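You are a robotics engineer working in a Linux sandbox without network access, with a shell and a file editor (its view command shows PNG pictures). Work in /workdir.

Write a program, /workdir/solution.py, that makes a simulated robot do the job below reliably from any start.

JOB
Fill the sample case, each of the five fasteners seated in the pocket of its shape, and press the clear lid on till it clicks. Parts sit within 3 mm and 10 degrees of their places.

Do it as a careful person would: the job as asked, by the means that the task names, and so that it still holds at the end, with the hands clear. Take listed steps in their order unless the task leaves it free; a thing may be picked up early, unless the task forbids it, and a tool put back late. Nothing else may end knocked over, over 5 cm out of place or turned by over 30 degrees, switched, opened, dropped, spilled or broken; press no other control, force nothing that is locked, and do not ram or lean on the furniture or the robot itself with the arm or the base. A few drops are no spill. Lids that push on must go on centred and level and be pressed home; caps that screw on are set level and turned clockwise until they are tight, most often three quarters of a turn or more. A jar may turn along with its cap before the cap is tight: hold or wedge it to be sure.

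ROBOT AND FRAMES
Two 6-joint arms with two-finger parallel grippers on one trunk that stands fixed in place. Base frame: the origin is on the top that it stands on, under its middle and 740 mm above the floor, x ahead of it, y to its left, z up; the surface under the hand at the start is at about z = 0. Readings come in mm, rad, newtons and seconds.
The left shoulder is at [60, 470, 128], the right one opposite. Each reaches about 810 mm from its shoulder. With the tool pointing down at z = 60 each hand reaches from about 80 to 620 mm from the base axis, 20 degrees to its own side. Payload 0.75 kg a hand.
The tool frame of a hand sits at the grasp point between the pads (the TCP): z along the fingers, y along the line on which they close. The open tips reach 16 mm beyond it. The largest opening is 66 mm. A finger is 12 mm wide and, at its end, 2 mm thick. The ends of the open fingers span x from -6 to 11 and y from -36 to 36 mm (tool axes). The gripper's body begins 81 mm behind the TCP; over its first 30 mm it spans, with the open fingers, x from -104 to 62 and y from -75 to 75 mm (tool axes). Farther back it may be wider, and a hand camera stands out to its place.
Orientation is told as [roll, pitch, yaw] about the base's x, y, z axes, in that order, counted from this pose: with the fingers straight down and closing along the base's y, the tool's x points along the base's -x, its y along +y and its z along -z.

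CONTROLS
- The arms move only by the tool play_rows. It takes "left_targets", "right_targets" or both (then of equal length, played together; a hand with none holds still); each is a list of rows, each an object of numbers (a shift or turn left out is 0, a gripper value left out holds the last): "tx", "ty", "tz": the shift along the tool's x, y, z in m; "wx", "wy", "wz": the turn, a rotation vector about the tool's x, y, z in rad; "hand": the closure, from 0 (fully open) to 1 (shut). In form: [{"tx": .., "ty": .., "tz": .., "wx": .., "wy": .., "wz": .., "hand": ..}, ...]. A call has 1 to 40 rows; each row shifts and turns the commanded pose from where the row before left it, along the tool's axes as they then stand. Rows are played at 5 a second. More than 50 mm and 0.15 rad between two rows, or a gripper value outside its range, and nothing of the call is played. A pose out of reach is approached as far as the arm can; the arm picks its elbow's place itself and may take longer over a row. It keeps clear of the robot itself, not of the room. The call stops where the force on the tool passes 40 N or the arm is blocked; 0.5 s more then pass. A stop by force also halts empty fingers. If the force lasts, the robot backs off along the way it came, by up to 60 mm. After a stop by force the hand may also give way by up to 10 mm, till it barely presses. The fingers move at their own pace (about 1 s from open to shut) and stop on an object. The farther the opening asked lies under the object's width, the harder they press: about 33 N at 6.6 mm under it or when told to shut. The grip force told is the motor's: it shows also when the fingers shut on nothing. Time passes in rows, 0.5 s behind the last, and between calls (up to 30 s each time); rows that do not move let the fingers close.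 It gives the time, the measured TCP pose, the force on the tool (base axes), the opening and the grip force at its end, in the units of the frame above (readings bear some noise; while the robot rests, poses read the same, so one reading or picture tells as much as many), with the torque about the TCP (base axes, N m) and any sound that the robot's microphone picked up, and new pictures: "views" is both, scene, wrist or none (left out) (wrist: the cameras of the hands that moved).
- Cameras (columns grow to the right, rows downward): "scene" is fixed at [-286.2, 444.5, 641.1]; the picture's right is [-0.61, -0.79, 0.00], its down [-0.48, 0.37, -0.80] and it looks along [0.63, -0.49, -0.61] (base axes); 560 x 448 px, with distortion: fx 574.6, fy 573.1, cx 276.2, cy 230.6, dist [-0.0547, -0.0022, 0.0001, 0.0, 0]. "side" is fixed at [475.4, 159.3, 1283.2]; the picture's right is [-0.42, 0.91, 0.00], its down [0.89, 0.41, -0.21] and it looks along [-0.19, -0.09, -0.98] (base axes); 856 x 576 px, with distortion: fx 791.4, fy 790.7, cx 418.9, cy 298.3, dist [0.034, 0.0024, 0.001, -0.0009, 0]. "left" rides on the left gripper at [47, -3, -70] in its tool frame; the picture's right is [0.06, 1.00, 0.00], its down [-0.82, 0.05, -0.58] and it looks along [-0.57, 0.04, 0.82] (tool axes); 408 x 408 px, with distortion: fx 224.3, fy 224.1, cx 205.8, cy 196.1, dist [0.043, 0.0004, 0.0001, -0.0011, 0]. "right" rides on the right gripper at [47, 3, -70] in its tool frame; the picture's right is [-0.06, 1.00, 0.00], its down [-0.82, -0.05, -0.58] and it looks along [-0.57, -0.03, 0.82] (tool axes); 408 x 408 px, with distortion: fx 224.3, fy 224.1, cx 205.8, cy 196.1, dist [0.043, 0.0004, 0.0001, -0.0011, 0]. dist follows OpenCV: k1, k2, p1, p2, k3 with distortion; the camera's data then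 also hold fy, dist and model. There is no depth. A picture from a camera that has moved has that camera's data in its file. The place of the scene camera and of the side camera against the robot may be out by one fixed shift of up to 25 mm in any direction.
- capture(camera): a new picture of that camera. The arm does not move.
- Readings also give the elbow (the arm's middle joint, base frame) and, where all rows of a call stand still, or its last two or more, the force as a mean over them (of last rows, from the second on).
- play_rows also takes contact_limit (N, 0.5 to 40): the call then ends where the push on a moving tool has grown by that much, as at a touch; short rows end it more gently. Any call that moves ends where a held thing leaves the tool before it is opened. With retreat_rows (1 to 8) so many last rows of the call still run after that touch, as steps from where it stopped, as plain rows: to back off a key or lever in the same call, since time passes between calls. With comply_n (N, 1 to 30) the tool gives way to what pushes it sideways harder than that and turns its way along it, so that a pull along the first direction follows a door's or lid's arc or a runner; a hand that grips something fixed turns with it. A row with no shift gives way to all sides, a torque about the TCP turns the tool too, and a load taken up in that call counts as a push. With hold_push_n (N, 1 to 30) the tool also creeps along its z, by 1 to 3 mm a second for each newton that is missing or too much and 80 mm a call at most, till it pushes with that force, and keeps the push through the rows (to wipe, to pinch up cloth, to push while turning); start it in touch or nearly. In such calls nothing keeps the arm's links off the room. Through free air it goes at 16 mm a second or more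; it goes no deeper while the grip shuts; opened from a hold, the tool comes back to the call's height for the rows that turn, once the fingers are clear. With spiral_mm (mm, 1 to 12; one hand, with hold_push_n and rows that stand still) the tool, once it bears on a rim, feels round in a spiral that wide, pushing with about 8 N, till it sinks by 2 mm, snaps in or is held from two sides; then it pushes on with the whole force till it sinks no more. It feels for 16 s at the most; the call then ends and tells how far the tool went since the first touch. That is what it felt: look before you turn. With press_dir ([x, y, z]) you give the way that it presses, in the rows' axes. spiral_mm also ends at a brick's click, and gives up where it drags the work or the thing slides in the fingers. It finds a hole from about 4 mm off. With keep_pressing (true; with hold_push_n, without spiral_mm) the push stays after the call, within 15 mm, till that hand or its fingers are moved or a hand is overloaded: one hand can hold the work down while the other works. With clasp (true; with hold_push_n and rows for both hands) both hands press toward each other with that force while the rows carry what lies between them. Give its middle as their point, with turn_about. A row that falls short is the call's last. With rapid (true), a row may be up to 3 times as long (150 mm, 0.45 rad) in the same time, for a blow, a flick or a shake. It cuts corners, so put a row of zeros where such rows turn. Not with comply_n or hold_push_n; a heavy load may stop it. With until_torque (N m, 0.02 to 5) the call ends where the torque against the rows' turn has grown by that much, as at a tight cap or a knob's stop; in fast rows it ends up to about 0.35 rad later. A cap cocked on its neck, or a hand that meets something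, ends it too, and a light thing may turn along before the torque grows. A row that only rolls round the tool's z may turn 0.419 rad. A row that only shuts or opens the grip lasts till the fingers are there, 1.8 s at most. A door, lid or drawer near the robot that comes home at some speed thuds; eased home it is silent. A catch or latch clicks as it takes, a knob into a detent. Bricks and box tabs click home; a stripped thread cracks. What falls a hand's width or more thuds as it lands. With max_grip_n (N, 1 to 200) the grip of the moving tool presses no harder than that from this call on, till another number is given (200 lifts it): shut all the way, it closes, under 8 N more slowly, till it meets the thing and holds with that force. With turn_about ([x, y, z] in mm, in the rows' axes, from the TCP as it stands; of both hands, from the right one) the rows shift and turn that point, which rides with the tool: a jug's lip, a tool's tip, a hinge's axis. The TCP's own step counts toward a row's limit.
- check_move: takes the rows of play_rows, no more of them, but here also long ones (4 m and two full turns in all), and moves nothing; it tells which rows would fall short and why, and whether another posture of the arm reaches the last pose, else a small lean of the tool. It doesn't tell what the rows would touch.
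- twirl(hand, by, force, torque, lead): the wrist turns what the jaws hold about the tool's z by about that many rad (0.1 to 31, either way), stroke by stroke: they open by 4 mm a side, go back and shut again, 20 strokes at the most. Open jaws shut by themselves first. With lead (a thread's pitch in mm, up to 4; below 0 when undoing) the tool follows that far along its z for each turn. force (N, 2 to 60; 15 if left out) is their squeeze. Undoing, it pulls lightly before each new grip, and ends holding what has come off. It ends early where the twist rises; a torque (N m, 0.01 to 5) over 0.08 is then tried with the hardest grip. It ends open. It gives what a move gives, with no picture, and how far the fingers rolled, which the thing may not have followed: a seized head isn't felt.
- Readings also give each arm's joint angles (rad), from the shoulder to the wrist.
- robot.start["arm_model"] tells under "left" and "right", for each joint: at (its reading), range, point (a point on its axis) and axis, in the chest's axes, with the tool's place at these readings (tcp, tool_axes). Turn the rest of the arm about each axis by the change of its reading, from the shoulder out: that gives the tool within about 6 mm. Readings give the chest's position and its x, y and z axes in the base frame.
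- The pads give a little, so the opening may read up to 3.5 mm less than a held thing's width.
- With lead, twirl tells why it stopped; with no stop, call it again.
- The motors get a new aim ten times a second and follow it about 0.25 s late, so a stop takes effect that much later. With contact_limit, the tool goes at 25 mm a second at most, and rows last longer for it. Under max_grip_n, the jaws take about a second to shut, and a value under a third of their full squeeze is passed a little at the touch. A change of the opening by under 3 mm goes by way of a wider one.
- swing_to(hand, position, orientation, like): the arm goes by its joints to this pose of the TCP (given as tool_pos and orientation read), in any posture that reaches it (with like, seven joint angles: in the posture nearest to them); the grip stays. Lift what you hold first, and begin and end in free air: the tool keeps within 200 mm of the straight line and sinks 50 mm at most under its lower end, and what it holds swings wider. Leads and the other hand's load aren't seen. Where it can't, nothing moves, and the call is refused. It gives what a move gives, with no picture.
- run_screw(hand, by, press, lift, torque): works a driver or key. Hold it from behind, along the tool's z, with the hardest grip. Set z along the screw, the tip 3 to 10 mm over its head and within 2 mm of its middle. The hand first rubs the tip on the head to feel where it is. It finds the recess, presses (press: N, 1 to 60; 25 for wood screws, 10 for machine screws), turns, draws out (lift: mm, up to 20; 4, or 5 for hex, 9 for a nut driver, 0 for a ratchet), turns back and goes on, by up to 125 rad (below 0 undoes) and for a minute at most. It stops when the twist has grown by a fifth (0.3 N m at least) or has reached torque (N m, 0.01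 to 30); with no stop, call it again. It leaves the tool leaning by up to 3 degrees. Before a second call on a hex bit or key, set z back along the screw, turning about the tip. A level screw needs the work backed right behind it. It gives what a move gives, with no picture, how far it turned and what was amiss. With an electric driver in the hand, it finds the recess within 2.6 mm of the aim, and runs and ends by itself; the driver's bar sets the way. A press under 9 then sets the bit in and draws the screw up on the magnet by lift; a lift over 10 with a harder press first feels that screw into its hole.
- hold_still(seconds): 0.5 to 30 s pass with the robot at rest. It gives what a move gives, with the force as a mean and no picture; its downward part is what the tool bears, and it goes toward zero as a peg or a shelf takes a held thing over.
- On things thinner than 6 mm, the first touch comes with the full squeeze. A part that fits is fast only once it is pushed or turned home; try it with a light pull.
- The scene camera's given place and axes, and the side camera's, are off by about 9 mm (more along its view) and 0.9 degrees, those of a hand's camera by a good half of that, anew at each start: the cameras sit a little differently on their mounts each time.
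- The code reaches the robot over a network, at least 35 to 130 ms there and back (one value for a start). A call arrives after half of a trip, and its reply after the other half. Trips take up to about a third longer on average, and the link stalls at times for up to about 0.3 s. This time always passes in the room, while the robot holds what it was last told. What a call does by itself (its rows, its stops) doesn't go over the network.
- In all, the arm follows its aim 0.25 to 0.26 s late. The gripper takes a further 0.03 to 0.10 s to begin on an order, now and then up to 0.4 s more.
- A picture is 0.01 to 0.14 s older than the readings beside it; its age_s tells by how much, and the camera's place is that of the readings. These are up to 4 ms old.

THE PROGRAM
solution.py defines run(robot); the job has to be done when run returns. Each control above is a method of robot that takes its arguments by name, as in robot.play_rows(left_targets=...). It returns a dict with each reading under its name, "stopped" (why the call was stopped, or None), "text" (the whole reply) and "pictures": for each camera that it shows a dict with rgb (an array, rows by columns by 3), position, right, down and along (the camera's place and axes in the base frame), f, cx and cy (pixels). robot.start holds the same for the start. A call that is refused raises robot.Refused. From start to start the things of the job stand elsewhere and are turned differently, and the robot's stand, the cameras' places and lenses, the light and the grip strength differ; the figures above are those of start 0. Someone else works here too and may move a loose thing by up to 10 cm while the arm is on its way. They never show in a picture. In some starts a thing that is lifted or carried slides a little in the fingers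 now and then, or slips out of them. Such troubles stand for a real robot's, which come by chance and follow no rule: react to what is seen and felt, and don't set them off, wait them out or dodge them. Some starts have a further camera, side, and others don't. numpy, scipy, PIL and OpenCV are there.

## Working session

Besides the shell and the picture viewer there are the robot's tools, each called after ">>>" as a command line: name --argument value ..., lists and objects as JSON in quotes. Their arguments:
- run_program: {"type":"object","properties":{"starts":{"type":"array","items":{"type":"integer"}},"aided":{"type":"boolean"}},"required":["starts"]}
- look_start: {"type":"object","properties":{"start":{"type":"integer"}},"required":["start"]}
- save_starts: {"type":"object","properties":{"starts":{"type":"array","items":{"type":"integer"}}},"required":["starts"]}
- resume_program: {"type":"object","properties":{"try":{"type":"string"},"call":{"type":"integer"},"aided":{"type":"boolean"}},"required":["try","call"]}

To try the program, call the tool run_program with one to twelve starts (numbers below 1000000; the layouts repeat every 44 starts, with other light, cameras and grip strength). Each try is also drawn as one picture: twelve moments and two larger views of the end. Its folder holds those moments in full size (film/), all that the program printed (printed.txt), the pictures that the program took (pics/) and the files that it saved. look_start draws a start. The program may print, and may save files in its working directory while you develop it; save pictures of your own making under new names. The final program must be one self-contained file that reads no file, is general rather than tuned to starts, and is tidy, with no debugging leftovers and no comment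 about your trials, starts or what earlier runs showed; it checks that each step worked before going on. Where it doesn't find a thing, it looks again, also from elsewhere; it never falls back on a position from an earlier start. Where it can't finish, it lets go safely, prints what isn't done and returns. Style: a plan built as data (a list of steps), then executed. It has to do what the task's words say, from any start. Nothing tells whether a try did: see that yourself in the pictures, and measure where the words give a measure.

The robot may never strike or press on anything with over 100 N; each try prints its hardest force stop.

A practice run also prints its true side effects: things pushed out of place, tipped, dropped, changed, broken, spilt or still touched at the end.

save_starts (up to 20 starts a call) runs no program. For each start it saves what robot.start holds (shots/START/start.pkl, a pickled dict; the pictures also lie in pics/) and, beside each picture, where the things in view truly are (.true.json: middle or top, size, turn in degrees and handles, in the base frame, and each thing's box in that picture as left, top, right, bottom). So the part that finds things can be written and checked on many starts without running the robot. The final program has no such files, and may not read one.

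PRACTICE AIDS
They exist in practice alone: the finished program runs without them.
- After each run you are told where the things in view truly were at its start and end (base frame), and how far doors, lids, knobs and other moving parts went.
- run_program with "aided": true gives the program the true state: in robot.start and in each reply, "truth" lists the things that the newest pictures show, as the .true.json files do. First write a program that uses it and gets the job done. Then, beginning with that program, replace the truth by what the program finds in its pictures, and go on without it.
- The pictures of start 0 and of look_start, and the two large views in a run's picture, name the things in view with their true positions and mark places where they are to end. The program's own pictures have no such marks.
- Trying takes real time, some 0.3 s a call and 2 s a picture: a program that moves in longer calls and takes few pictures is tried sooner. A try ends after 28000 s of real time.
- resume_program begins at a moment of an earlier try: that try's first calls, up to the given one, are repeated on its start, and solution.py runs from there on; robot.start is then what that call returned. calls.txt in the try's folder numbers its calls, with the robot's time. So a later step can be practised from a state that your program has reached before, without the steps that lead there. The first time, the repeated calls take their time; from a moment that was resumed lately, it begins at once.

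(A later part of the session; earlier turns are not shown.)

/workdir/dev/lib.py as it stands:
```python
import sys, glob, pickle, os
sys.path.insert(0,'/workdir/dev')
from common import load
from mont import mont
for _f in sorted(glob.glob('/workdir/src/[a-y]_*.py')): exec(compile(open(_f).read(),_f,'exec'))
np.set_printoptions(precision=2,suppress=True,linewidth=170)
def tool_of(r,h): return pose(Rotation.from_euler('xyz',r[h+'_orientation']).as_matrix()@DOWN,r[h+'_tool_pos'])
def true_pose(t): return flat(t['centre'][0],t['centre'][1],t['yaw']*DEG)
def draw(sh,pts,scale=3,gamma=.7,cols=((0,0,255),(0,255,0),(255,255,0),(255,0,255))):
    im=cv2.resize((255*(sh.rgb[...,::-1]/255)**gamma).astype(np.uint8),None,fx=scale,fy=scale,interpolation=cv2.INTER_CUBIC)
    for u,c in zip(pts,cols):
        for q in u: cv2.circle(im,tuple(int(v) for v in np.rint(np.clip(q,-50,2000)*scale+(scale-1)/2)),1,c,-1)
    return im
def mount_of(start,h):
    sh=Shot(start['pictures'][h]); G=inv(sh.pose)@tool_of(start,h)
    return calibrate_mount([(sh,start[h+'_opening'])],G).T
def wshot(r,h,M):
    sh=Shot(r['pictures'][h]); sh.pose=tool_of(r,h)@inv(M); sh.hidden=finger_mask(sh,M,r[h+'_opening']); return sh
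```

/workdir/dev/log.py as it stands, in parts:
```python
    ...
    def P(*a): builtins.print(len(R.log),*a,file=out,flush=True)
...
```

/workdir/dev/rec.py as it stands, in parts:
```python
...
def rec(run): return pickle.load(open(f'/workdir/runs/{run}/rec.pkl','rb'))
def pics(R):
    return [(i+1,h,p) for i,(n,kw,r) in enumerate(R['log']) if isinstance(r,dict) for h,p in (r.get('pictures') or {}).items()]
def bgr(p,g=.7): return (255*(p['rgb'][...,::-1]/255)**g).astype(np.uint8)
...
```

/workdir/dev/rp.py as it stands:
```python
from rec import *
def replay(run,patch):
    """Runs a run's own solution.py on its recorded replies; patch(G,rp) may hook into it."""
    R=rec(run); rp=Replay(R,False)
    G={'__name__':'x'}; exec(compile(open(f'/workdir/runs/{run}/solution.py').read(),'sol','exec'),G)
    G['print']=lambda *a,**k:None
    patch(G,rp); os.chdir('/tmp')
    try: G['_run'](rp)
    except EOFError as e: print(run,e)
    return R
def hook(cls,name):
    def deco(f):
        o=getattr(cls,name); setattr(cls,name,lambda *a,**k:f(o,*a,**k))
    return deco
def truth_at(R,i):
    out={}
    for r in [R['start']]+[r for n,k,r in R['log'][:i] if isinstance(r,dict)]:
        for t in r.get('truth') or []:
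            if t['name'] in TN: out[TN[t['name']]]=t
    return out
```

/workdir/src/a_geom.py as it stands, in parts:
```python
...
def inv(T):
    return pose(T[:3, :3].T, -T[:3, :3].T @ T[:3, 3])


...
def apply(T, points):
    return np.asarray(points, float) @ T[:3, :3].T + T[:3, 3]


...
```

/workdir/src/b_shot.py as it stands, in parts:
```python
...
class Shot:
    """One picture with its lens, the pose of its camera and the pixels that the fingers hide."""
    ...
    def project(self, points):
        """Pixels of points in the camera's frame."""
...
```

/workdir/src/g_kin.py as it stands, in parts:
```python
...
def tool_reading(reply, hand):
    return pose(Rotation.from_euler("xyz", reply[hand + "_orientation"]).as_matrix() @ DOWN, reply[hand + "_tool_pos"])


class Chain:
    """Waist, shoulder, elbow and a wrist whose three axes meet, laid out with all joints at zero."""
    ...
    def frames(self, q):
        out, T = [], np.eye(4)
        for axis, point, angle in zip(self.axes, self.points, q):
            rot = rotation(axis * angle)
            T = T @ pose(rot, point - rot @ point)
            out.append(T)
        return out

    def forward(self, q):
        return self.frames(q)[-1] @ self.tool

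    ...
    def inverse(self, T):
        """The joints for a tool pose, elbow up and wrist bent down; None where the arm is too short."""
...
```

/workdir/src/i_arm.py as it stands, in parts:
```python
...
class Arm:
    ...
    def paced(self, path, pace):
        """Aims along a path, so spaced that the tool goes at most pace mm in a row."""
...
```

>>> run_program --starts '[100,101,102,103,104,105,106,107,108,109,110,111]' --aided true

```text
start 100: the program ran to its end; ended at 458 s after 407 calls; force stops 0; side effects: none; picture: runs/042_start100/film.png
truly, at the start (base frame, mm): sample case middle [217.0, 92.0, 11.0], turned 178.0 degrees; two-hole stopper middle [280.0, -87.0, 7.0], turned 129.0 degrees; ball stopper middle [260.0, 249.0, 11.0], turned 57.0 degrees; wheel stopper middle [370.0, 337.0, 7.0], turned -176.0 degrees; strap buckle middle [502.0, -31.0, 7.0], turned 125.0 degrees; cube stopper middle [447.0, 362.0, 11.0], turned -127.0 degrees; case lid middle [496.0, 136.0, 25.0], turned -94.0 degrees; scrap tray middle [335.0, -280.0, 13.0], turned -90.0 degrees; stock carton middle [655.0, 150.0, 50.0], turned -93.0 degrees
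truly, at the end (base frame, mm): sample case middle [216.0, 92.0, 11.0], turned 178.0 degrees; two-hole stopper middle [279.0, 117.0, 22.0], turned 178.0 degrees; ball stopper middle [216.0, 120.0, 26.0], turned -129.0 degrees; wheel stopper middle [155.0, 121.0, 22.0], turned 178.0 degrees; strap buckle middle [277.0, 64.0, 22.0], turned 178.0 degrees; cube stopper middle [153.0, 69.0, 26.0], turned 178.0 degrees; case lid middle [216.0, 92.0, 34.0], turned -2.0 degrees; dispenser foot middle [325.0, -480.0, 49.0], turned -90.0 degrees; scrap tray middle [335.0, -280.0, 13.0], turned -90.0 degrees; leaflet middle [604.0, -480.0, 133.0], turned -90.0 degrees; spool middle [305.0, -650.0, 29.0], turned -90.0 degrees; stock carton middle [645.0, 420.0, 60.0], turned -88.0 degrees; empty spool middle [415.0, -720.0, 29.0], turned -90.0 degrees; stock carton middle [655.0, 150.0, 50.0], turned -93.0 degrees
The case is filled and its lid has clicked home.

start 101: the program ran to its end; ended at 473 s after 387 calls; force stops 0; side effects: none; picture: runs/042_start101/film.png
truly, at the start (base frame, mm): sample case middle [201.0, 193.0, 11.0], turned -179.0 degrees; two-hole stopper middle [245.0, 7.0, 7.0], turned -147.0 degrees; ball stopper middle [399.0, -47.0, 11.0], turned 44.0 degrees; wheel stopper middle [415.0, 263.0, 7.0], turned 92.0 degrees; strap buckle middle [97.0, 52.0, 7.0], turned 93.0 degrees; cube stopper middle [351.0, -32.0, 11.0], turned -104.0 degrees; case lid middle [443.0, 111.0, 25.0], turned 148.0 degrees; stock carton middle [645.0, 420.0, 60.0], turned -88.0 degrees; scrap tray middle [335.0, -280.0, 13.0], turned -90.0 degrees; stock carton middle [655.0, 150.0, 50.0], turned -93.0 degrees
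truly, at the end (base frame, mm): sample case middle [200.0, 193.0, 11.0], turned -178.0 degrees; two-hole stopper middle [261.0, 221.0, 22.0], turned -178.0 degrees; ball stopper middle [200.0, 221.0, 26.0], turned -74.0 degrees; wheel stopper middle [138.0, 217.0, 22.0], turned -178.0 degrees; strap buckle middle [23.0, 30.0, 7.0], turned 84.0 degrees; cube stopper middle [139.0, 166.0, 26.0], turned 92.0 degrees; case lid middle [443.0, 111.0, 25.0], turned 148.0 degrees; dispenser foot middle [325.0, -480.0, 49.0], turned -90.0 degrees; scrap tray middle [335.0, -280.0, 13.0], turned -90.0 degrees; leaflet middle [604.0, -480.0, 133.0], turned -90.0 degrees; spool middle [305.0, -650.0, 29.0], turned -90.0 degrees; stock carton middle [645.0, 420.0, 60.0], turned -88.0 degrees; empty spool middle [415.0, -720.0, 29.0], turned -90.0 degrees; stock carton middle [655.0, 150.0, 50.0], turned -93.0 degrees
seat the buckle: the buckle isn't where it was
seat the buckle: stopped in row 8 (left hand): the arm was blocked; the commanded pose is now the measured one
seat the buckle: stopped in row 11 (left hand): the arm was blocked; the commanded pose is now the measured one
seat the buckle: stopped in row 8 (left hand): the arm was blocked; the commanded pose is now the measured one
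seat the buckle: stopped in row 8 (left hand): the arm was blocked; the commanded pose is now the measured one
seat the buckle: stopped in row 8 (left hand): the arm was blocked; the commanded pose is now the measured one
seat the buckle: stopped in row 8 (left hand): the arm was blocked; the commanded pose is now the measured one
seat the buckle: stopped in row 8 (left hand): the arm was blocked; the commanded pose is now the measured one
Not done: seat the buckle; check the filling; press the lid on

start 102: the program ran to its end; ended at 463 s after 406 calls; force stops 0; side effects: none; picture: runs/042_start102/film.png
truly, at the start (base frame, mm): sample case middle [254.0, 177.0, 11.0], turned -77.0 degrees; two-hole stopper middle [93.0, 11.0, 7.0], turned 129.0 degrees; ball stopper middle [197.0, -21.0, 11.0], turned 31.0 degrees; wheel stopper middle [335.0, 437.0, 7.0], turned -78.0 degrees; strap buckle middle [491.0, -79.0, 7.0], turned 8.0 degrees; cube stopper middle [530.0, 314.0, 11.0], turned -102.0 degrees; case lid middle [436.0, 221.0, 25.0], turned -97.0 degrees; scrap tray middle [335.0, -280.0, 13.0], turned -90.0 degrees; stock carton middle [645.0, 420.0, 60.0], turned -88.0 degrees; stock carton middle [655.0, 150.0, 50.0], turned -93.0 degrees
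truly, at the end (base frame, mm): sample case middle [254.0, 177.0, 11.0], turned -77.0 degrees; two-hole stopper middle [215.0, 232.0, 22.0], turned 103.0 degrees; ball stopper middle [228.0, 173.0, 26.0], turned 118.0 degrees; wheel stopper middle [243.0, 112.0, 22.0], turned -77.0 degrees; strap buckle middle [265.0, 244.0, 22.0], turned -76.0 degrees; cube stopper middle [293.0, 123.0, 26.0], turned 103.0 degrees; case lid middle [254.0, 177.0, 34.0], turned 103.0 degrees; dispenser foot middle [325.0, -480.0, 49.0], turned -90.0 degrees; scrap tray middle [335.0, -280.0, 13.0], turned -90.0 degrees; leaflet middle [604.0, -480.0, 133.0], turned -90.0 degrees; spool middle [305.0, -650.0, 29.0], turned -90.0 degrees; stock carton middle [645.0, 420.0, 60.0], turned -88.0 degrees; empty spool middle [415.0, -720.0, 29.0], turned -90.0 degrees; stock carton middle [655.0, 150.0, 50.0], turned -93.0 degrees
The case is filled and its lid has clicked home.

start 103: the program ran to its end; ended at 528 s after 480 calls; force stops 0; side effects: none; picture: runs/042_start103/film.png
truly, at the start (base frame, mm): sample case middle [204.0, 94.0, 11.0], turned -10.0 degrees; two-hole stopper middle [337.0, -125.0, 7.0], turned -155.0 degrees; ball stopper middle [431.0, 32.0, 11.0], turned -172.0 degrees; wheel stopper middle [189.0, 384.0, 7.0], turned -93.0 degrees; strap buckle middle [499.0, 59.0, 7.0], turned -62.0 degrees; cube stopper middle [319.0, 417.0, 11.0], turned 74.0 degrees; case lid middle [435.0, 256.0, 25.0], turned -72.0 degrees; scrap tray middle [335.0, -280.0, 13.0], turned -90.0 degrees; stock carton middle [645.0, 420.0, 60.0], turned -88.0 degrees
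truly, at the end (base frame, mm): sample case middle [203.0, 100.0, 11.0], turned -10.0 degrees; two-hole stopper middle [138.0, 85.0, 22.0], turned 170.0 degrees; ball stopper middle [199.0, 76.0, 26.0], turned -128.0 degrees; wheel stopper middle [260.0, 64.0, 22.0], turned -10.0 degrees; strap buckle middle [147.0, 136.0, 22.0], turned 170.0 degrees; cube stopper middle [268.0, 114.0, 26.0], turned 170.0 degrees; case lid middle [203.0, 100.0, 34.0], turned 170.0 degrees; dispenser foot middle [325.0, -480.0, 49.0], turned -90.0 degrees; scrap tray middle [335.0, -280.0, 13.0], turned -90.0 degrees; leaflet middle [604.0, -480.0, 133.0], turned -90.0 degrees; spool middle [305.0, -650.0, 29.0], turned -90.0 degrees; stock carton middle [645.0, 420.0, 60.0], turned -88.0 degrees; empty spool middle [415.0, -720.0, 29.0], turned -90.0 degrees; stock carton middle [655.0, 150.0, 50.0], turned -93.0 degrees
press the lid on: the lid isn't where it was
The case is filled and its lid has clicked home.

start 104: the program ran to its end; ended at 488 s after 405 calls; force stops 0; side effects: none; picture: runs/042_start104/film.png
truly, at the start (base frame, mm): sample case middle [376.0, 332.0, 11.0], turned -145.0 degrees; two-hole stopper middle [168.0, -12.0, 7.0], turned 87.0 degrees; ball stopper middle [189.0, 139.0, 11.0], turned -12.0 degrees; wheel stopper middle [217.0, 41.0, 7.0], turned 26.0 degrees; strap buckle middle [201.0, -115.0, 7.0], turned -107.0 degrees; cube stopper middle [228.0, 223.0, 11.0], turned -162.0 degrees; case lid middle [371.0, 125.0, 25.0], turned 178.0 degrees; leaflet middle [554.0, -480.0, 133.0], turned -90.0 degrees; dispenser foot middle [275.0, -480.0, 49.0], turned -90.0 degrees; spool middle [255.0, -650.0, 29.0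], turned -90.0 degrees; scrap tray middle [285.0, -280.0, 13.0], turned -90.0 degrees; empty spool middle [365.0, -720.0, 29.0], turned -90.0 degrees; stock carton middle [595.0, 420.0, 60.0], turned -88.0 degrees
truly, at the end (base frame, mm): sample case middle [375.0, 333.0, 11.0], turned -145.0 degrees; two-hole stopper middle [410.0, 391.0, 22.0], turned 35.0 degrees; ball stopper middle [359.0, 355.0, 26.0], turned 179.0 degrees; wheel stopper middle [309.0, 319.0, 22.0], turned -145.0 degrees; strap buckle middle [441.0, 348.0, 22.0], turned 36.0 degrees; cube stopper middle [340.0, 276.0, 26.0], turned -144.0 degrees; case lid middle [375.0, 333.0, 34.0], turned 35.0 degrees; leaflet middle [554.0, -480.0, 133.0], turned -90.0 degrees; dispenser foot middle [275.0, -480.0, 49.0], turned -90.0 degrees; stock carton middle [595.0, 420.0, 60.0], turned -88.0 degrees; scrap tray middle [285.0, -280.0, 13.0], turned -90.0 degrees; spool middle [255.0, -650.0, 29.0], turned -90.0 degrees; empty spool middle [365.0, -720.0, 29.0], turned -90.0 degrees; stock carton middle [605.0, 150.0, 50.0], turned -93.0 degrees
The case is filled and its lid has clicked home.

start 105: the program ran to its end; ended at 555 s after 452 calls; force stops 0; side effects: none; picture: runs/042_start105/film.png
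truly, at the start (base frame, mm): sample case middle [199.0, 199.0, 11.0], turned 11.0 degrees; two-hole stopper middle [371.0, -131.0, 7.0], turned -152.0 degrees; ball stopper middle [422.0, 191.0, 11.0], turned 173.0 degrees; wheel stopper middle [275.0, 351.0, 7.0], turned 10.0 degrees; strap buckle middle [207.0, 37.0, 7.0], turned -106.0 degrees; cube stopper middle [420.0, 328.0, 11.0], turned -147.0 degrees; case lid middle [440.0, 52.0, 25.0], turned 112.0 degrees; dispenser foot middle [325.0, -480.0, 49.0], turned -90.0 degrees; leaflet middle [604.0, -480.0, 133.0], turned -90.0 degrees; spool middle [305.0, -650.0, 29.0], turned -90.0 degrees; scrap tray middle [335.0, -280.0, 13.0], turned -90.0 degrees; empty spool middle [415.0, -720.0, 29.0], turned -90.0 degrees
truly, at the end (base frame, mm): sample case middle [198.0, 200.0, 11.0], turned 11.0 degrees; two-hole stopper middle [143.0, 162.0, 22.0], turned -169.0 degrees; ball stopper middle [203.0, 176.0, 26.0], turned -128.0 degrees; wheel stopper middle [264.0, 187.0, 22.0], turned 11.0 degrees; strap buckle middle [133.0, 214.0, 22.0], turned -169.0 degrees; cube stopper middle [254.0, 238.0, 26.0], turned 11.0 degrees; case lid middle [198.0, 200.0, 34.0], turned 11.0 degrees; dispenser foot middle [325.0, -480.0, 49.0], turned -90.0 degrees; scrap tray middle [335.0, -280.0, 13.0], turned -90.0 degrees; leaflet middle [604.0, -480.0, 133.0], turned -90.0 degrees; spool middle [305.0, -650.0, 29.0], turned -90.0 degrees; stock carton middle [645.0, 420.0, 60.0], turned -88.0 degrees; empty spool middle [415.0, -720.0, 29.0], turned -90.0 degrees; stock carton middle [655.0, 150.0, 50.0], turned -93.0 degrees
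press the lid on: stopped in row 8 (left hand): the held thing left the tool; the commanded pose is now the measured one
The case is filled and its lid has clicked home.

start 106: the program ran to its end; ended at 587 s after 469 calls; force stops 0; side effects: none; picture: runs/042_start106/film.png
truly, at the start (base frame, mm): sample case middle [139.0, 262.0, 11.0], turned -164.0 degrees; two-hole stopper middle [213.0, 52.0, 7.0], turned -84.0 degrees; ball stopper middle [326.0, 142.0, 11.0], turned -47.0 degrees; wheel stopper middle [426.0, 257.0, 7.0], turned -65.0 degrees; strap buckle middle [305.0, 4.0, 7.0], turned -151.0 degrees; cube stopper middle [324.0, 233.0, 11.0], turned -1.0 degrees; case lid middle [481.0, 29.0, 25.0], turned 51.0 degrees; leaflet middle [554.0, -380.0, 133.0], turned -90.0 degrees; empty spool middle [365.0, -620.0, 29.0], turned -90.0 degrees; dispenser foot middle [275.0, -380.0, 49.0], turned -90.0 degrees; scrap tray middle [285.0, -180.0, 13.0], turned -90.0 degrees; stock carton middle [595.0, 520.0, 60.0], turned -88.0 degrees; stock carton middle [605.0, 250.0, 50.0], turned -93.0 degrees
truly, at the end (base frame, mm): sample case middle [141.0, 261.0, 11.0], turned -165.0 degrees; two-hole stopper middle [194.0, 302.0, 22.0], turned -166.0 degrees; ball stopper middle [134.0, 286.0, 26.0], turned 174.0 degrees; wheel stopper middle [74.0, 271.0, 22.0], turned -165.0 degrees; strap buckle middle [207.0, 252.0, 22.0], turned 15.0 degrees; cube stopper middle [87.0, 221.0, 26.0], turned 15.0 degrees; case lid middle [141.0, 261.0, 34.0], turned 15.0 degrees; leaflet middle [554.0, -380.0, 133.0], turned -90.0 degrees; dispenser foot middle [275.0, -380.0, 49.0], turned -90.0 degrees; spool middle [255.0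, -550.0, 29.0], turned -90.0 degrees; empty spool middle [365.0, -620.0, 29.0], turned -90.0 degrees; stock carton middle [595.0, 520.0, 60.0], turned -88.0 degrees; stock carton middle [605.0, 250.0, 50.0], turned -93.0 degrees; scrap tray middle [285.0, -180.0, 13.0], turned -90.0 degrees
The case is filled and its lid has clicked home.

start 107: the program ran to its end; ended at 513 s after 435 calls; force stops 0; side effects: none; picture: runs/042_start107/film.png
truly, at the start (base frame, mm): sample case middle [218.0, 88.0, 11.0], turned -62.0 degrees; two-hole stopper middle [394.0, 16.0, 7.0], turned -174.0 degrees; ball stopper middle [531.0, 13.0, 11.0], turned 163.0 degrees; wheel stopper middle [398.0, 392.0, 7.0], turned 40.0 degrees; strap buckle middle [323.0, -137.0, 7.0], turned 77.0 degrees; cube stopper middle [292.0, 357.0, 11.0], turned 0.0 degrees; case lid middle [422.0, 165.0, 25.0], turned -107.0 degrees; scrap tray middle [335.0, -280.0, 13.0], turned -90.0 degrees; stock carton middle [655.0, 150.0, 50.0], turned -93.0 degrees
truly, at the end (base frame, mm): sample case middle [219.0, 87.0, 11.0], turned -61.0 degrees; two-hole stopper middle [166.0, 129.0, 22.0], turned -61.0 degrees; ball stopper middle [196.0, 74.0, 26.0], turned -144.0 degrees; wheel stopper middle [225.0, 20.0, 22.0], turned -61.0 degrees; strap buckle middle [212.0, 154.0, 22.0], turned -62.0 degrees; cube stopper middle [270.0, 45.0, 26.0], turned -151.0 degrees; case lid middle [219.0, 87.0, 34.0], turned 119.0 degrees; dispenser foot middle [325.0, -480.0, 49.0], turned -90.0 degrees; scrap tray middle [335.0, -280.0, 13.0], turned -90.0 degrees; leaflet middle [604.0, -480.0, 133.0], turned -90.0 degrees; spool middle [305.0, -650.0, 29.0], turned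 -90.0 degrees; stock carton middle [645.0, 420.0, 60.0], turned -88.0 degrees; empty spool middle [415.0, -720.0, 29.0], turned -90.0 degrees; stock carton middle [655.0, 150.0, 50.0], turned -93.0 degrees
seat the cube: the cube isn't where it was
The case is filled and its lid has clicked home.

start 108: the program ran to its end; ended at 488 s after 424 calls; force stops 1, the hardest at 43 N; side effects: none; picture: runs/042_start108/film.png
truly, at the start (base frame, mm): sample case middle [164.0, 203.0, 11.0], turned -176.0 degrees; two-hole stopper middle [336.0, -31.0, 7.0], turned 35.0 degrees; ball stopper middle [41.0, 101.0, 11.0], turned -40.0 degrees; wheel stopper middle [194.0, 51.0, 7.0], turned -25.0 degrees; strap buckle middle [468.0, 28.0, 7.0], turned 8.0 degrees; cube stopper middle [244.0, 381.0, 11.0], turned 79.0 degrees; case lid middle [361.0, 228.0, 25.0], turned -84.0 degrees; scrap tray middle [285.0, -180.0, 13.0], turned -90.0 degrees; stock carton middle [595.0, 520.0, 60.0], turned -88.0 degrees; stock carton middle [605.0, 250.0, 50.0], turned -93.0 degrees; dispenser foot middle [275.0, -380.0, 49.0], turned -90.0 degrees
truly, at the end (base frame, mm): sample case middle [159.0, 205.0, 11.0], turned -176.0 degrees; two-hole stopper middle [218.0, 236.0, 22.0], turned 5.0 degrees; ball stopper middle [156.0, 232.0, 26.0], turned -141.0 degrees; wheel stopper middle [95.0, 227.0, 22.0], turned -175.0 degrees; strap buckle middle [223.0, 184.0, 22.0], turned 4.0 degrees; cube stopper middle [98.0, 175.0, 26.0], turned 4.0 degrees; case lid middle [159.0, 205.0, 34.0], turned 4.0 degrees; leaflet middle [554.0, -380.0, 133.0], turned -90.0 degrees; dispenser foot middle [275.0, -380.0, 49.0], turned -90.0 degrees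; spool middle [255.0, -550.0, 29.0], turned -90.0 degrees; empty spool middle [365.0, -620.0, 29.0], turned -90.0 degrees; stock carton middle [595.0, 520.0, 60.0], turned -88.0 degrees; scrap tray middle [285.0, -180.0, 13.0], turned -90.0 degrees; stock carton middle [605.0, 250.0, 50.0], turned -93.0 degrees
seat the cube: the case isn't where it was
The case is filled and its lid has clicked home.

start 109: the program ran to its end; ended at 556 s after 520 calls; force stops 0; side effects: none; picture: runs/042_start109/film.png
truly, at the start (base frame, mm): sample case middle [362.0, 127.0, 11.0], turned -151.0 degrees; two-hole stopper middle [521.0, 109.0, 7.0], turned -120.0 degrees; ball stopper middle [283.0, -37.0, 11.0], turned 128.0 degrees; wheel stopper middle [154.0, 228.0, 7.0], turned 134.0 degrees; strap buckle middle [183.0, 47.0, 7.0], turned 102.0 degrees; cube stopper middle [473.0, 313.0, 11.0], turned 104.0 degrees; case lid middle [335.0, 363.0, 25.0], turned 35.0 degrees; scrap tray middle [335.0, -280.0, 13.0], turned -90.0 degrees; stock carton middle [645.0, 420.0, 60.0], turned -88.0 degrees; stock carton middle [655.0, 150.0, 50.0], turned -93.0 degrees
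truly, at the end (base frame, mm): sample case middle [363.0, 127.0, 11.0], turned -151.0 degrees; two-hole stopper middle [404.0, 179.0, 22.0], turned -151.0 degrees; ball stopper middle [349.0, 149.0, 26.0], turned -8.0 degrees; wheel stopper middle [296.0, 119.0, 22.0], turned -151.0 degrees; strap buckle middle [430.0, 133.0, 22.0], turned 29.0 degrees; cube stopper middle [321.0, 74.0, 26.0], turned -61.0 degrees; case lid middle [363.0, 127.0, 34.0], turned -151.0 degrees; dispenser foot middle [325.0, -480.0, 49.0], turned -90.0 degrees; scrap tray middle [335.0, -280.0, 13.0], turned -90.0 degrees; leaflet middle [604.0, -480.0, 133.0], turned -90.0 degrees; spool middle [305.0, -650.0, 29.0], turned -90.0 degrees; stock carton middle [645.0, 420.0, 60.0], turned -88.0 degrees; empty spool middle [415.0, -720.0, 29.0], turned -90.0 degrees; stock carton middle [655.0, 150.0, 50.0], turned -93.0 degrees
check the filling: not seated: ball
The case is filled and its lid has clicked home.

start 110: the program ran to its end; ended at 598 s after 488 calls; force stops 0; side effects: none; picture: runs/042_start110/film.png
truly, at the start (base frame, mm): sample case middle [202.0, 106.0, 11.0], turned -179.0 degrees; two-hole stopper middle [364.0, -136.0, 7.0], turned -32.0 degrees; ball stopper middle [345.0, -63.0, 11.0], turned 96.0 degrees; wheel stopper middle [173.0, 227.0, 7.0], turned -24.0 degrees; strap buckle middle [243.0, -133.0, 7.0], turned -138.0 degrees; cube stopper middle [399.0, 22.0, 11.0], turned -28.0 degrees; case lid middle [417.0, 256.0, 25.0], turned -76.0 degrees; scrap tray middle [335.0, -280.0, 13.0], turned -90.0 degrees; stock carton middle [655.0, 150.0, 50.0], turned -93.0 degrees; stock carton middle [645.0, 420.0, 60.0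], turned -88.0 degrees
truly, at the end (base frame, mm): sample case middle [203.0, 106.0, 11.0], turned -178.0 degrees; two-hole stopper middle [264.0, 134.0, 22.0], turned -177.0 degrees; ball stopper middle [201.0, 133.0, 26.0], turned 151.0 degrees; wheel stopper middle [140.0, 130.0, 22.0], turned -178.0 degrees; strap buckle middle [265.0, 81.0, 22.0], turned -178.0 degrees; cube stopper middle [142.0, 78.0, 26.0], turned -178.0 degrees; case lid middle [203.0, 106.0, 34.0], turned 2.0 degrees; dispenser foot middle [325.0, -480.0, 49.0], turned -90.0 degrees; scrap tray middle [335.0, -280.0, 13.0], turned -90.0 degrees; leaflet middle [604.0, -480.0, 133.0], turned -90.0 degrees; spool middle [305.0, -650.0, 29.0], turned -90.0 degrees; stock carton middle [645.0, 420.0, 60.0], turned -88.0 degrees; empty spool middle [415.0, -720.0, 29.0], turned -90.0 degrees; stock carton middle [655.0, 150.0, 50.0], turned -93.0 degrees
seat the two-hole: the two-hole isn't where it was
The case is filled and its lid has clicked home.

start 111: the program ran to its end; ended at 458 s after 399 calls; force stops 0; side effects: none; picture: runs/042_start111/film.png
truly, at the start (base frame, mm): sample case middle [194.0, 275.0, 11.0], turned 165.0 degrees; two-hole stopper middle [528.0, 286.0, 7.0], turned -165.0 degrees; ball stopper middle [172.0, 37.0, 11.0], turned 118.0 degrees; wheel stopper middle [177.0, 118.0, 7.0], turned -39.0 degrees; strap buckle middle [243.0, 35.0, 7.0], turned 124.0 degrees; cube stopper middle [494.0, 205.0, 11.0], turned 95.0 degrees; case lid middle [386.0, 6.0, 25.0], turned -84.0 degrees; dispenser foot middle [325.0, -430.0, 49.0], turned -90.0 degrees; spool middle [305.0, -600.0, 29.0], turned -90.0 degrees; leaflet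 middle [604.0, -430.0, 133.0], turned -90.0 degrees; empty spool middle [415.0, -670.0, 29.0], turned -90.0 degrees; scrap tray middle [335.0, -230.0, 13.0], turned -90.0 degrees; stock carton middle [645.0, 470.0, 60.0], turned -88.0 degrees
truly, at the end (base frame, mm): sample case middle [194.0, 275.0, 11.0], turned 164.0 degrees; two-hole stopper middle [260.0, 284.0, 22.0], turned 165.0 degrees; ball stopper middle [200.0, 301.0, 26.0], turned -59.0 degrees; wheel stopper middle [141.0, 317.0, 22.0], turned 165.0 degrees; strap buckle middle [246.0, 233.0, 22.0], turned -16.0 degrees; cube stopper middle [127.0, 267.0, 26.0], turned -106.0 degrees; case lid middle [194.0, 275.0, 34.0], turned 164.0 degrees; dispenser foot middle [325.0, -430.0, 49.0], turned -90.0 degrees; leaflet middle [604.0, -430.0, 133.0], turned -90.0 degrees; spool middle [305.0, -600.0, 29.0], turned -90.0 degrees; scrap tray middle [335.0, -230.0, 13.0], turned -90.0 degrees; empty spool middle [415.0, -670.0, 29.0], turned -90.0 degrees; stock carton middle [645.0, 470.0, 60.0], turned -88.0 degrees; stock carton middle [655.0, 200.0, 50.0], turned -93.0 degrees
The case is filled and its lid has clicked home.
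```

```bash
cd /workdir; grep -n -E 'buckle|!|>>' runs/042_start101/exp.txt | cut -c1-230 | head -50; echo; grep -E '!|>>' runs/042_start108/exp.txt runs/042_start105/exp.txt runs/042_start109/exp.txt| cut -c1-250; cat dev/show.py
```

```text
2:30   find buckle (61,51,0,97°) (109,57,0,95°) calls 3 buck 1.00/102 buck 1.00/102
8:50   find buckle (110,57,0,95°) (111,57,0,94°) calls 3 buck 1.00/113 buck 1.00/113
10:54   pick buckle left (111,56,0,94°) lean 10 r 417 t=90
12:58 >> seat the buckle: the buckle isn't where it was
13:70   ! ['stopped in row 8 (left hand): the arm was blocked; the commanded pose is now the measured one'] [247.42 289.92 310.60] [-1.60  4.50 -3.60]
14:70   find buckle (111,56,0,94°) (111,56,0,94°) calls 11
15:70 >> seat the buckle: stopped in row 8 (left hand): the arm was blocked; the commanded pose is now the measured one
16:81   ! ['stopped in row 11 (left hand): the arm was blocked; the commanded pose is now the measured one'] [246.51 326.11 314.05] [-3.00  2.60 -5.70]
17:81   find buckle (111,56,0,94°) (111,56,0,94°) calls 11
18:81 >> seat the buckle: stopped in row 11 (left hand): the arm was blocked; the commanded pose is now the measured one
58:342   ! ['stopped in row 8 (left hand): the arm was blocked; the commanded pose is now the measured one'] [248.87 307.39 313.83] [-1.70  3.10 -2.40]
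59:342   find buckle (112,57,-0,94°) (112,57,-0,94°) calls 11
60:342 >> seat the buckle: stopped in row 8 (left hand): the arm was blocked; the commanded pose is now the measured one
61:353   ! ['stopped in row 8 (left hand): the arm was blocked; the commanded pose is now the measured one'] [247.55 305.69 313.28] [-1.70  4.50 -3.20]
62:353   find buckle (112,57,-0,94°) (112,57,-0,94°) calls 11
63:353 >> seat the buckle: stopped in row 8 (left hand): the arm was blocked; the commanded pose is now the measured one
64:364   ! ['stopped in row 8 (left hand): the arm was blocked; the commanded pose is now the measured one'] [248.24 306.10 314.62] [-3.10  2.30 -5.90]
65:364   find buckle (112,57,-0,94°) (112,57,-0,94°) calls 11
66:364 >> seat the buckle: stopped in row 8 (left hand): the arm was blocked; the commanded pose is now the measured one
67:375   ! ['stopped in row 8 (left hand): the arm was blocked; the commanded pose is now the measured one'] [249.69 309.33 316.33] [-1.70  4.30 -5.20]
68:375   find buckle (112,57,-0,94°) (112,57,-0,94°) calls 11
69:375 >> seat the buckle: stopped in row 8 (left hand): the arm was blocked; the commanded pose is now the measured one
70:386   ! ['stopped in row 8 (left hand): the arm was blocked; the commanded pose is now the measured one'] [248.94 323.92 308.43] [-3.00  2.50 -4.30]
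71:386   find buckle (112,57,-0,94°) (112,57,-0,94°) calls 11
72:386 >> seat the buckle: stopped in row 8 (left hand): the arm was blocked; the commanded pose is now the measured one
73:387 >> Not done: seat the buckle; check the filling; press the lid on

runs/042_start108/exp.txt:259 >> seat the cube: the case isn't where it was
runs/042_start108/exp.txt:418   ! ['heard: snap'] [154.30 207.97 62.31] [-3.80 10.70 26.90]
runs/042_start108/exp.txt:420   ! ['stopped in row 1 (left hand): the force on the tool passed its limit at 43 N (the readings are from after the stop); the commanded pose is now the measured one'] [154.39 207.86 62.41] [-0.90  1.80 -1.00]
runs/042_start108/exp.txt:424 >> The case is filled and its lid has clicked home.
runs/042_start105/exp.txt:364   ! ['stopped in row 8 (left hand): the held thing left the tool; the commanded pose is now the measured one'] [369.64 95.35 119.05] [-3.70  4.90  0.10]
runs/042_start105/exp.txt:364 >> press the lid on: stopped in row 8 (left hand): the held thing left the tool; the commanded pose is now the measured one
runs/042_start105/exp.txt:446   ! ['heard: snap'] [203.78 202.23 66.84] [ 1.10  5.20 19.60]
runs/042_start105/exp.txt:452 >> The case is filled and its lid has clicked home.
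runs/042_start109/exp.txt:351 >> check the filling: not seated: ball
runs/042_start109/exp.txt:510   ! ['heard: snap'] [354.53 124.86 63.12] [-6.90  8.20 25.00]
runs/042_start109/exp.txt:520 >> The case is filled and its lid has clicked home.
from rec import *
import sys
R=rec(sys.argv[1]); P=pics(R)
a=int(sys.argv[2]) if len(sys.argv)>2 else 0; b=int(sys.argv[3]) if len(sys.argv)>3 else 10**9
ims=[]
for i,h,p in P:
    if a<=i<=b:
        im=bgr(p,.7).copy(); cv2.putText(im,'%d %s'%(i,h[0]),(5,20),0,.7,(0,0,255),2); ims.append(im)
n=3 if len(ims)<=9 else 4
ims=ims[-12:]
while len(ims)%n: ims.append(ims[0]*0)
cv2.imwrite('/workdir/view/a.png',np.vstack([np.hstack(ims[i:i+n]) for i in range(0,len(ims),n)]))
```

View /workdir/runs/042_start101/film.png

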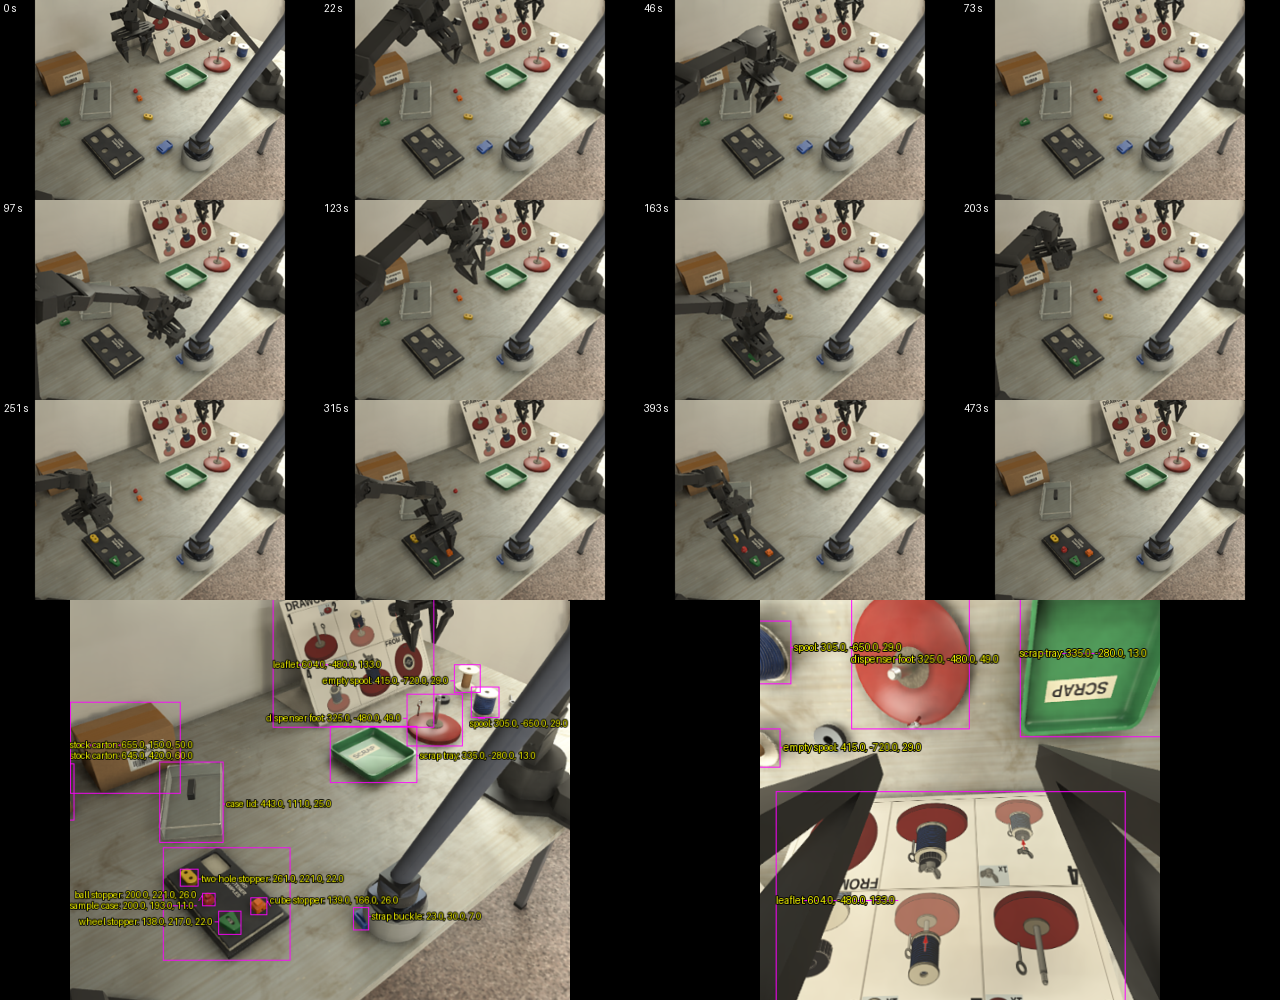

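```bash
cd /workdir/dev; cat > t81.py <<'E'
from rp import *
def patch(G,rp):
    np.set_printoptions(precision=2,suppress=True,linewidth=160)
    n=[0]
    @hook(G['Arm'],'follow')
    def _(o,arm,path,*a):
        q0=arm.joints
        try: return o(arm,path,*a)
        except G['Trouble'] as t:
            print('blocked: from',q0,'to',path[-1],'now',arm.joints)
            aims=arm.paced(path,42.)
            for q in aims[:16]: print('  ',q,arm.chain.forward(q)[:3,3])
            print(arm.reply['text'][:900])
            n[0]+=1
            if n[0]==2: raise EOFError
            raise
replay('042_start101',patch)
E
timeout 300 python3 t81.py 2>&1 | head -70 | cut -c1-220
```

```text
blocked: from [ 1.33 -0.04  1.4   0.22  1.61  2.56] to [ 0.36 -0.59  1.87  0.27  1.71  2.45] now [ 0.64 -0.43  1.74  0.23  1.67  2.49]
   [ 1.23 -0.09  1.45  0.22  1.62  2.55] [137.83 120.59 303.9 ]
   [ 1.12 -0.16  1.5   0.23  1.63  2.54] [166.07 148.92 308.59]
   [ 1.   -0.22  1.56  0.24  1.65  2.52] [190.28 180.91 312.21]
   [ 0.88 -0.3   1.62  0.24  1.66  2.51] [209.67 216.12 314.56]
   [ 0.75 -0.37  1.68  0.25  1.67  2.49] [223.06 252.78 315.34]
   [ 0.62 -0.44  1.74  0.25  1.68  2.48] [229.99 288.27 314.45]
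   [ 0.49 -0.52  1.8   0.26  1.7   2.46] [231.14 321.55 311.91]
   [ 0.36 -0.59  1.87  0.27  1.71  2.45] [227.25 351.77 307.72]
time: 111.6
left_tool_pos: [231.9, 284.7, 311.3]
left_orientation: [0.078, 0.267, 1.818]
left_ft_force: [-1.6, 4.5, -3.6]
left_wrist_torque: [0.14, 0.02, 0.0]
left_opening: 65.9
left_finger_force: 0.1
left_joint angles: [0.642, -0.435, 0.0, 1.742, 0.23, 1.67, 2.491]
left_elbow: [2.1, 512.9, 425.1]
right_tool_pos: [369.4, -422.7, 236.7]
right_orientation: [0.012, 0.002, -0.004]
right_ft_force: [0.5, 0.0, 0.8]
right_wrist_torque: [-0.03, 0.1, 0.0]
right_opening: 65.9
right_finger_force: 0.0
right_joint angles: [0.143, -0.154, 0.0, 1.716, 0.012, 1.581, 0.147]
right_elbow: [73.0, -468.0, 434.0]
left joints allow a turn about the tool's z of: [5.411, -0.524]
the left upper arm leant on something, up to 18 N
chest position: [0.0, 0.2, 127.8]
chest axes: [[1.0, 0.0001, 0.0], [-0.0001, 1.0, 0.0], [0.0, 0.0, 1.0]]
stops so far: 1
stopped in row 8 (left hand): the arm was blocked; the commanded po
blocked: from [1.26 0.1  1.21 0.33 1.78 1.98] to [ 0.36 -0.59  1.87  0.27  1.71  2.45] now [ 0.48 -0.5   1.78  0.28  1.72  2.39]
   [1.18 0.04 1.27 0.32 1.77 2.03] [144.5  102.95 314.3 ]
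   [ 1.1  -0.02  1.33  0.32  1.76  2.07] [167.3  126.95 319.01]
   [ 1.02 -0.09  1.39  0.31  1.76  2.11] [186.66 152.29 322.55]
   [ 0.93 -0.15  1.45  0.31  1.75  2.15] [202.57 178.5  324.88]
   [ 0.85 -0.21  1.51  0.3   1.75  2.19] [215.06 205.12 326.01]
   [ 0.77 -0.28  1.57  0.29  1.74  2.24] [224.23 231.73 325.93]
   [ 0.69 -0.34  1.63  0.29  1.73  2.28] [230.24 257.92 324.65]
   [ 0.6  -0.4   1.69  0.28  1.73  2.32] [233.29 283.31 322.18]
   [ 0.52 -0.47  1.75  0.28  1.72  2.36] [233.63 307.58 318.53]
   [ 0.44 -0.53  1.81  0.27  1.72  2.4 ] [231.55 330.46 313.71]
   [ 0.36 -0.59  1.87  0.27  1.71  2.45] [227.25 351.77 307.72]
time: 126.5
left_tool_pos: [232.0, 318.7, 315.4]
left_orientation: [0.1, 0.29, 1.864]
left_ft_force: [-3.0, 2.6, -5.7]
left_wrist_torque: [-0.03, -0.15, 0.1]
left_opening: 65.9
left_finger_force: 0.1
left_joint angles: [0.48, -0.496, 0.0, 1.777, 0.281, 1.721, 2.391]
left_elbow: [-20.1, 512.1, 419.8]
right_tool_pos: [369.3, -422.8, 237.0]
right_orientation: [0.012, 0.002, -0.004]
right_ft_force: [0.9, 0.6, -0.3]
right_wrist_torque: [0.07, -0.18, 0.01]
right_opening: 65.9
right_finger_force: 0.0
right_joint angles: [0.143, -0.154, 0.0, 1.714, 0.012, 1.581, 0.147]
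right_elbow: [73.0, -468.0, 434.0]
left joints allow a turn about the tool's z of: [5.411, -0.524]
the left upper arm leant on something, up to 14 N
chest position: [0.0, 0.2, 127.8]
chest axes: [[1.0, 0.0, 0.0], [0.0, 1.0, 0.0], [0.0, 0.0, 1.0]]
stops so far: 2
stopped in row 11 (left hand): the arm was blocked; the commanded pos
042_start101 
```

```bash
cd /workdir/dev; cat > t82.py <<'E'
from rec import *
import re
np.set_printoptions(precision=2,suppress=True,linewidth=160)
for d in sorted(glob.glob('/workdir/runs/*')):
    run=os.path.basename(d)
    if not os.path.exists(d+'/rec.pkl'): continue
    try: R=rec(run)
    except Exception as e: continue
    k=0
    for i,(n,kw,r) in enumerate(R['log']):
        if isinstance(r,dict) and ('leant' in r.get('text','') or 'struck' in r.get('text','')):
            k+=1
            if k>3: continue
            ch=Chain(R['start'],'left'); q=ch.inverse(tool_reading(r,'left'))
            ua=apply(ch.frames(q)[1],ch.shoulder+[(-20,-45,300),(-20,45,300),(0,0,300)])
            tray=[t['centre'][:2] for nn,kk,rr in [(0,0,R['start'])]+R['log'] if isinstance(rr,dict) for t in rr.get('truth') or [] if t['name']=='scrap tray'][:1]
            print(run,i,[l for l in r['text'].split('\n') if 'leant' in l or 'struck' in l],q[:3],ua.round().ravel(),tray)
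E
timeout 550 python3 t82.py 2>&1 | head -40 | cut -c1-220
```

```text
037_start41 393 ['the left upper arm leant on something, up to 13 N'] [ 0.34 -0.68  1.9 ] [-148.  496.  348. -118.  581.  348. -118.  533.  361.] [[335.0, -280.0]]
037_start41 394 ['the left upper arm leant on something, up to 15 N'] [ 0.34 -0.68  1.9 ] [-148.  496.  348. -118.  581.  348. -119.  533.  361.] [[335.0, -280.0]]
037_start41 396 ['the left upper arm leant on something, up to 18 N'] [ 0.34 -0.68  1.9 ] [-148.  495.  348. -119.  580.  348. -119.  533.  361.] [[335.0, -280.0]]
042_start101 69 ['the left upper arm leant on something, up to 18 N'] [ 0.64 -0.43  1.74] [-82. 520. 392. -28. 592. 392. -41. 546. 400.] [[335.0, -280.0]]
042_start101 71 ['the left upper arm leant on something, up to 7 N'] [1.27 0.12 1.79] [ 22. 441. 428. 108. 468. 428.  71. 436. 426.] [[335.0, -280.0]]
042_start101 80 ['the left upper arm leant on something, up to 14 N'] [ 0.48 -0.5   1.78] [-103.  504.  382.  -61.  584.  382.  -67.  536.  392.] [[335.0, -280.0]]
```

```bash
cd /workdir/dev; cat > t83.py <<'E'
from rec import *
R=rec('042_start101'); P=pics(R)
print([(i,h) for i,h,p in P][:24]); print(R['start']['pictures'].keys())
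ims=[]
for i,h,p in P[:12]:
    s=Shot(p); im=bgr(p,1.).copy()
    for y,c in ((560,(0,255,0)),(590,(0,0,255)),(620,(255,0,0))):
        pts=np.array([(x,y,0.) for x in range(-300,700,10)]); q=apply(inv(s.pose),pts); pts=q[q[:,2]>50]
        if len(pts):
            for u in s.project(pts): 
                if abs(u).max()<2000: cv2.circle(im,tuple(int(v) for v in u),1,c,-1)
    ims.append(im)
cv2.imwrite('/workdir/view/a.png',np.vstack([np.hstack(ims[0:3])]))
E
timeout 550 python3 t83.py 2>&1 | head -40 | cut -c1-420
```

```text
[(4, 'left'), (7, 'left'), (10, 'left'), (13, 'left'), (17, 'right'), (21, 'left'), (24, 'left'), (27, 'left'), (30, 'left'), (33, 'left'), (36, 'left'), (39, 'left'), (43, 'right'), (47, 'left'), (50, 'left'), (53, 'left'), (56, 'left'), (58, 'left'), (62, 'left'), (65, 'left'), (68, 'left'), (73, 'left'), (76, 'left'), (79, 'left')]
dict_keys(['scene', 'right', 'left', 'side'])
```

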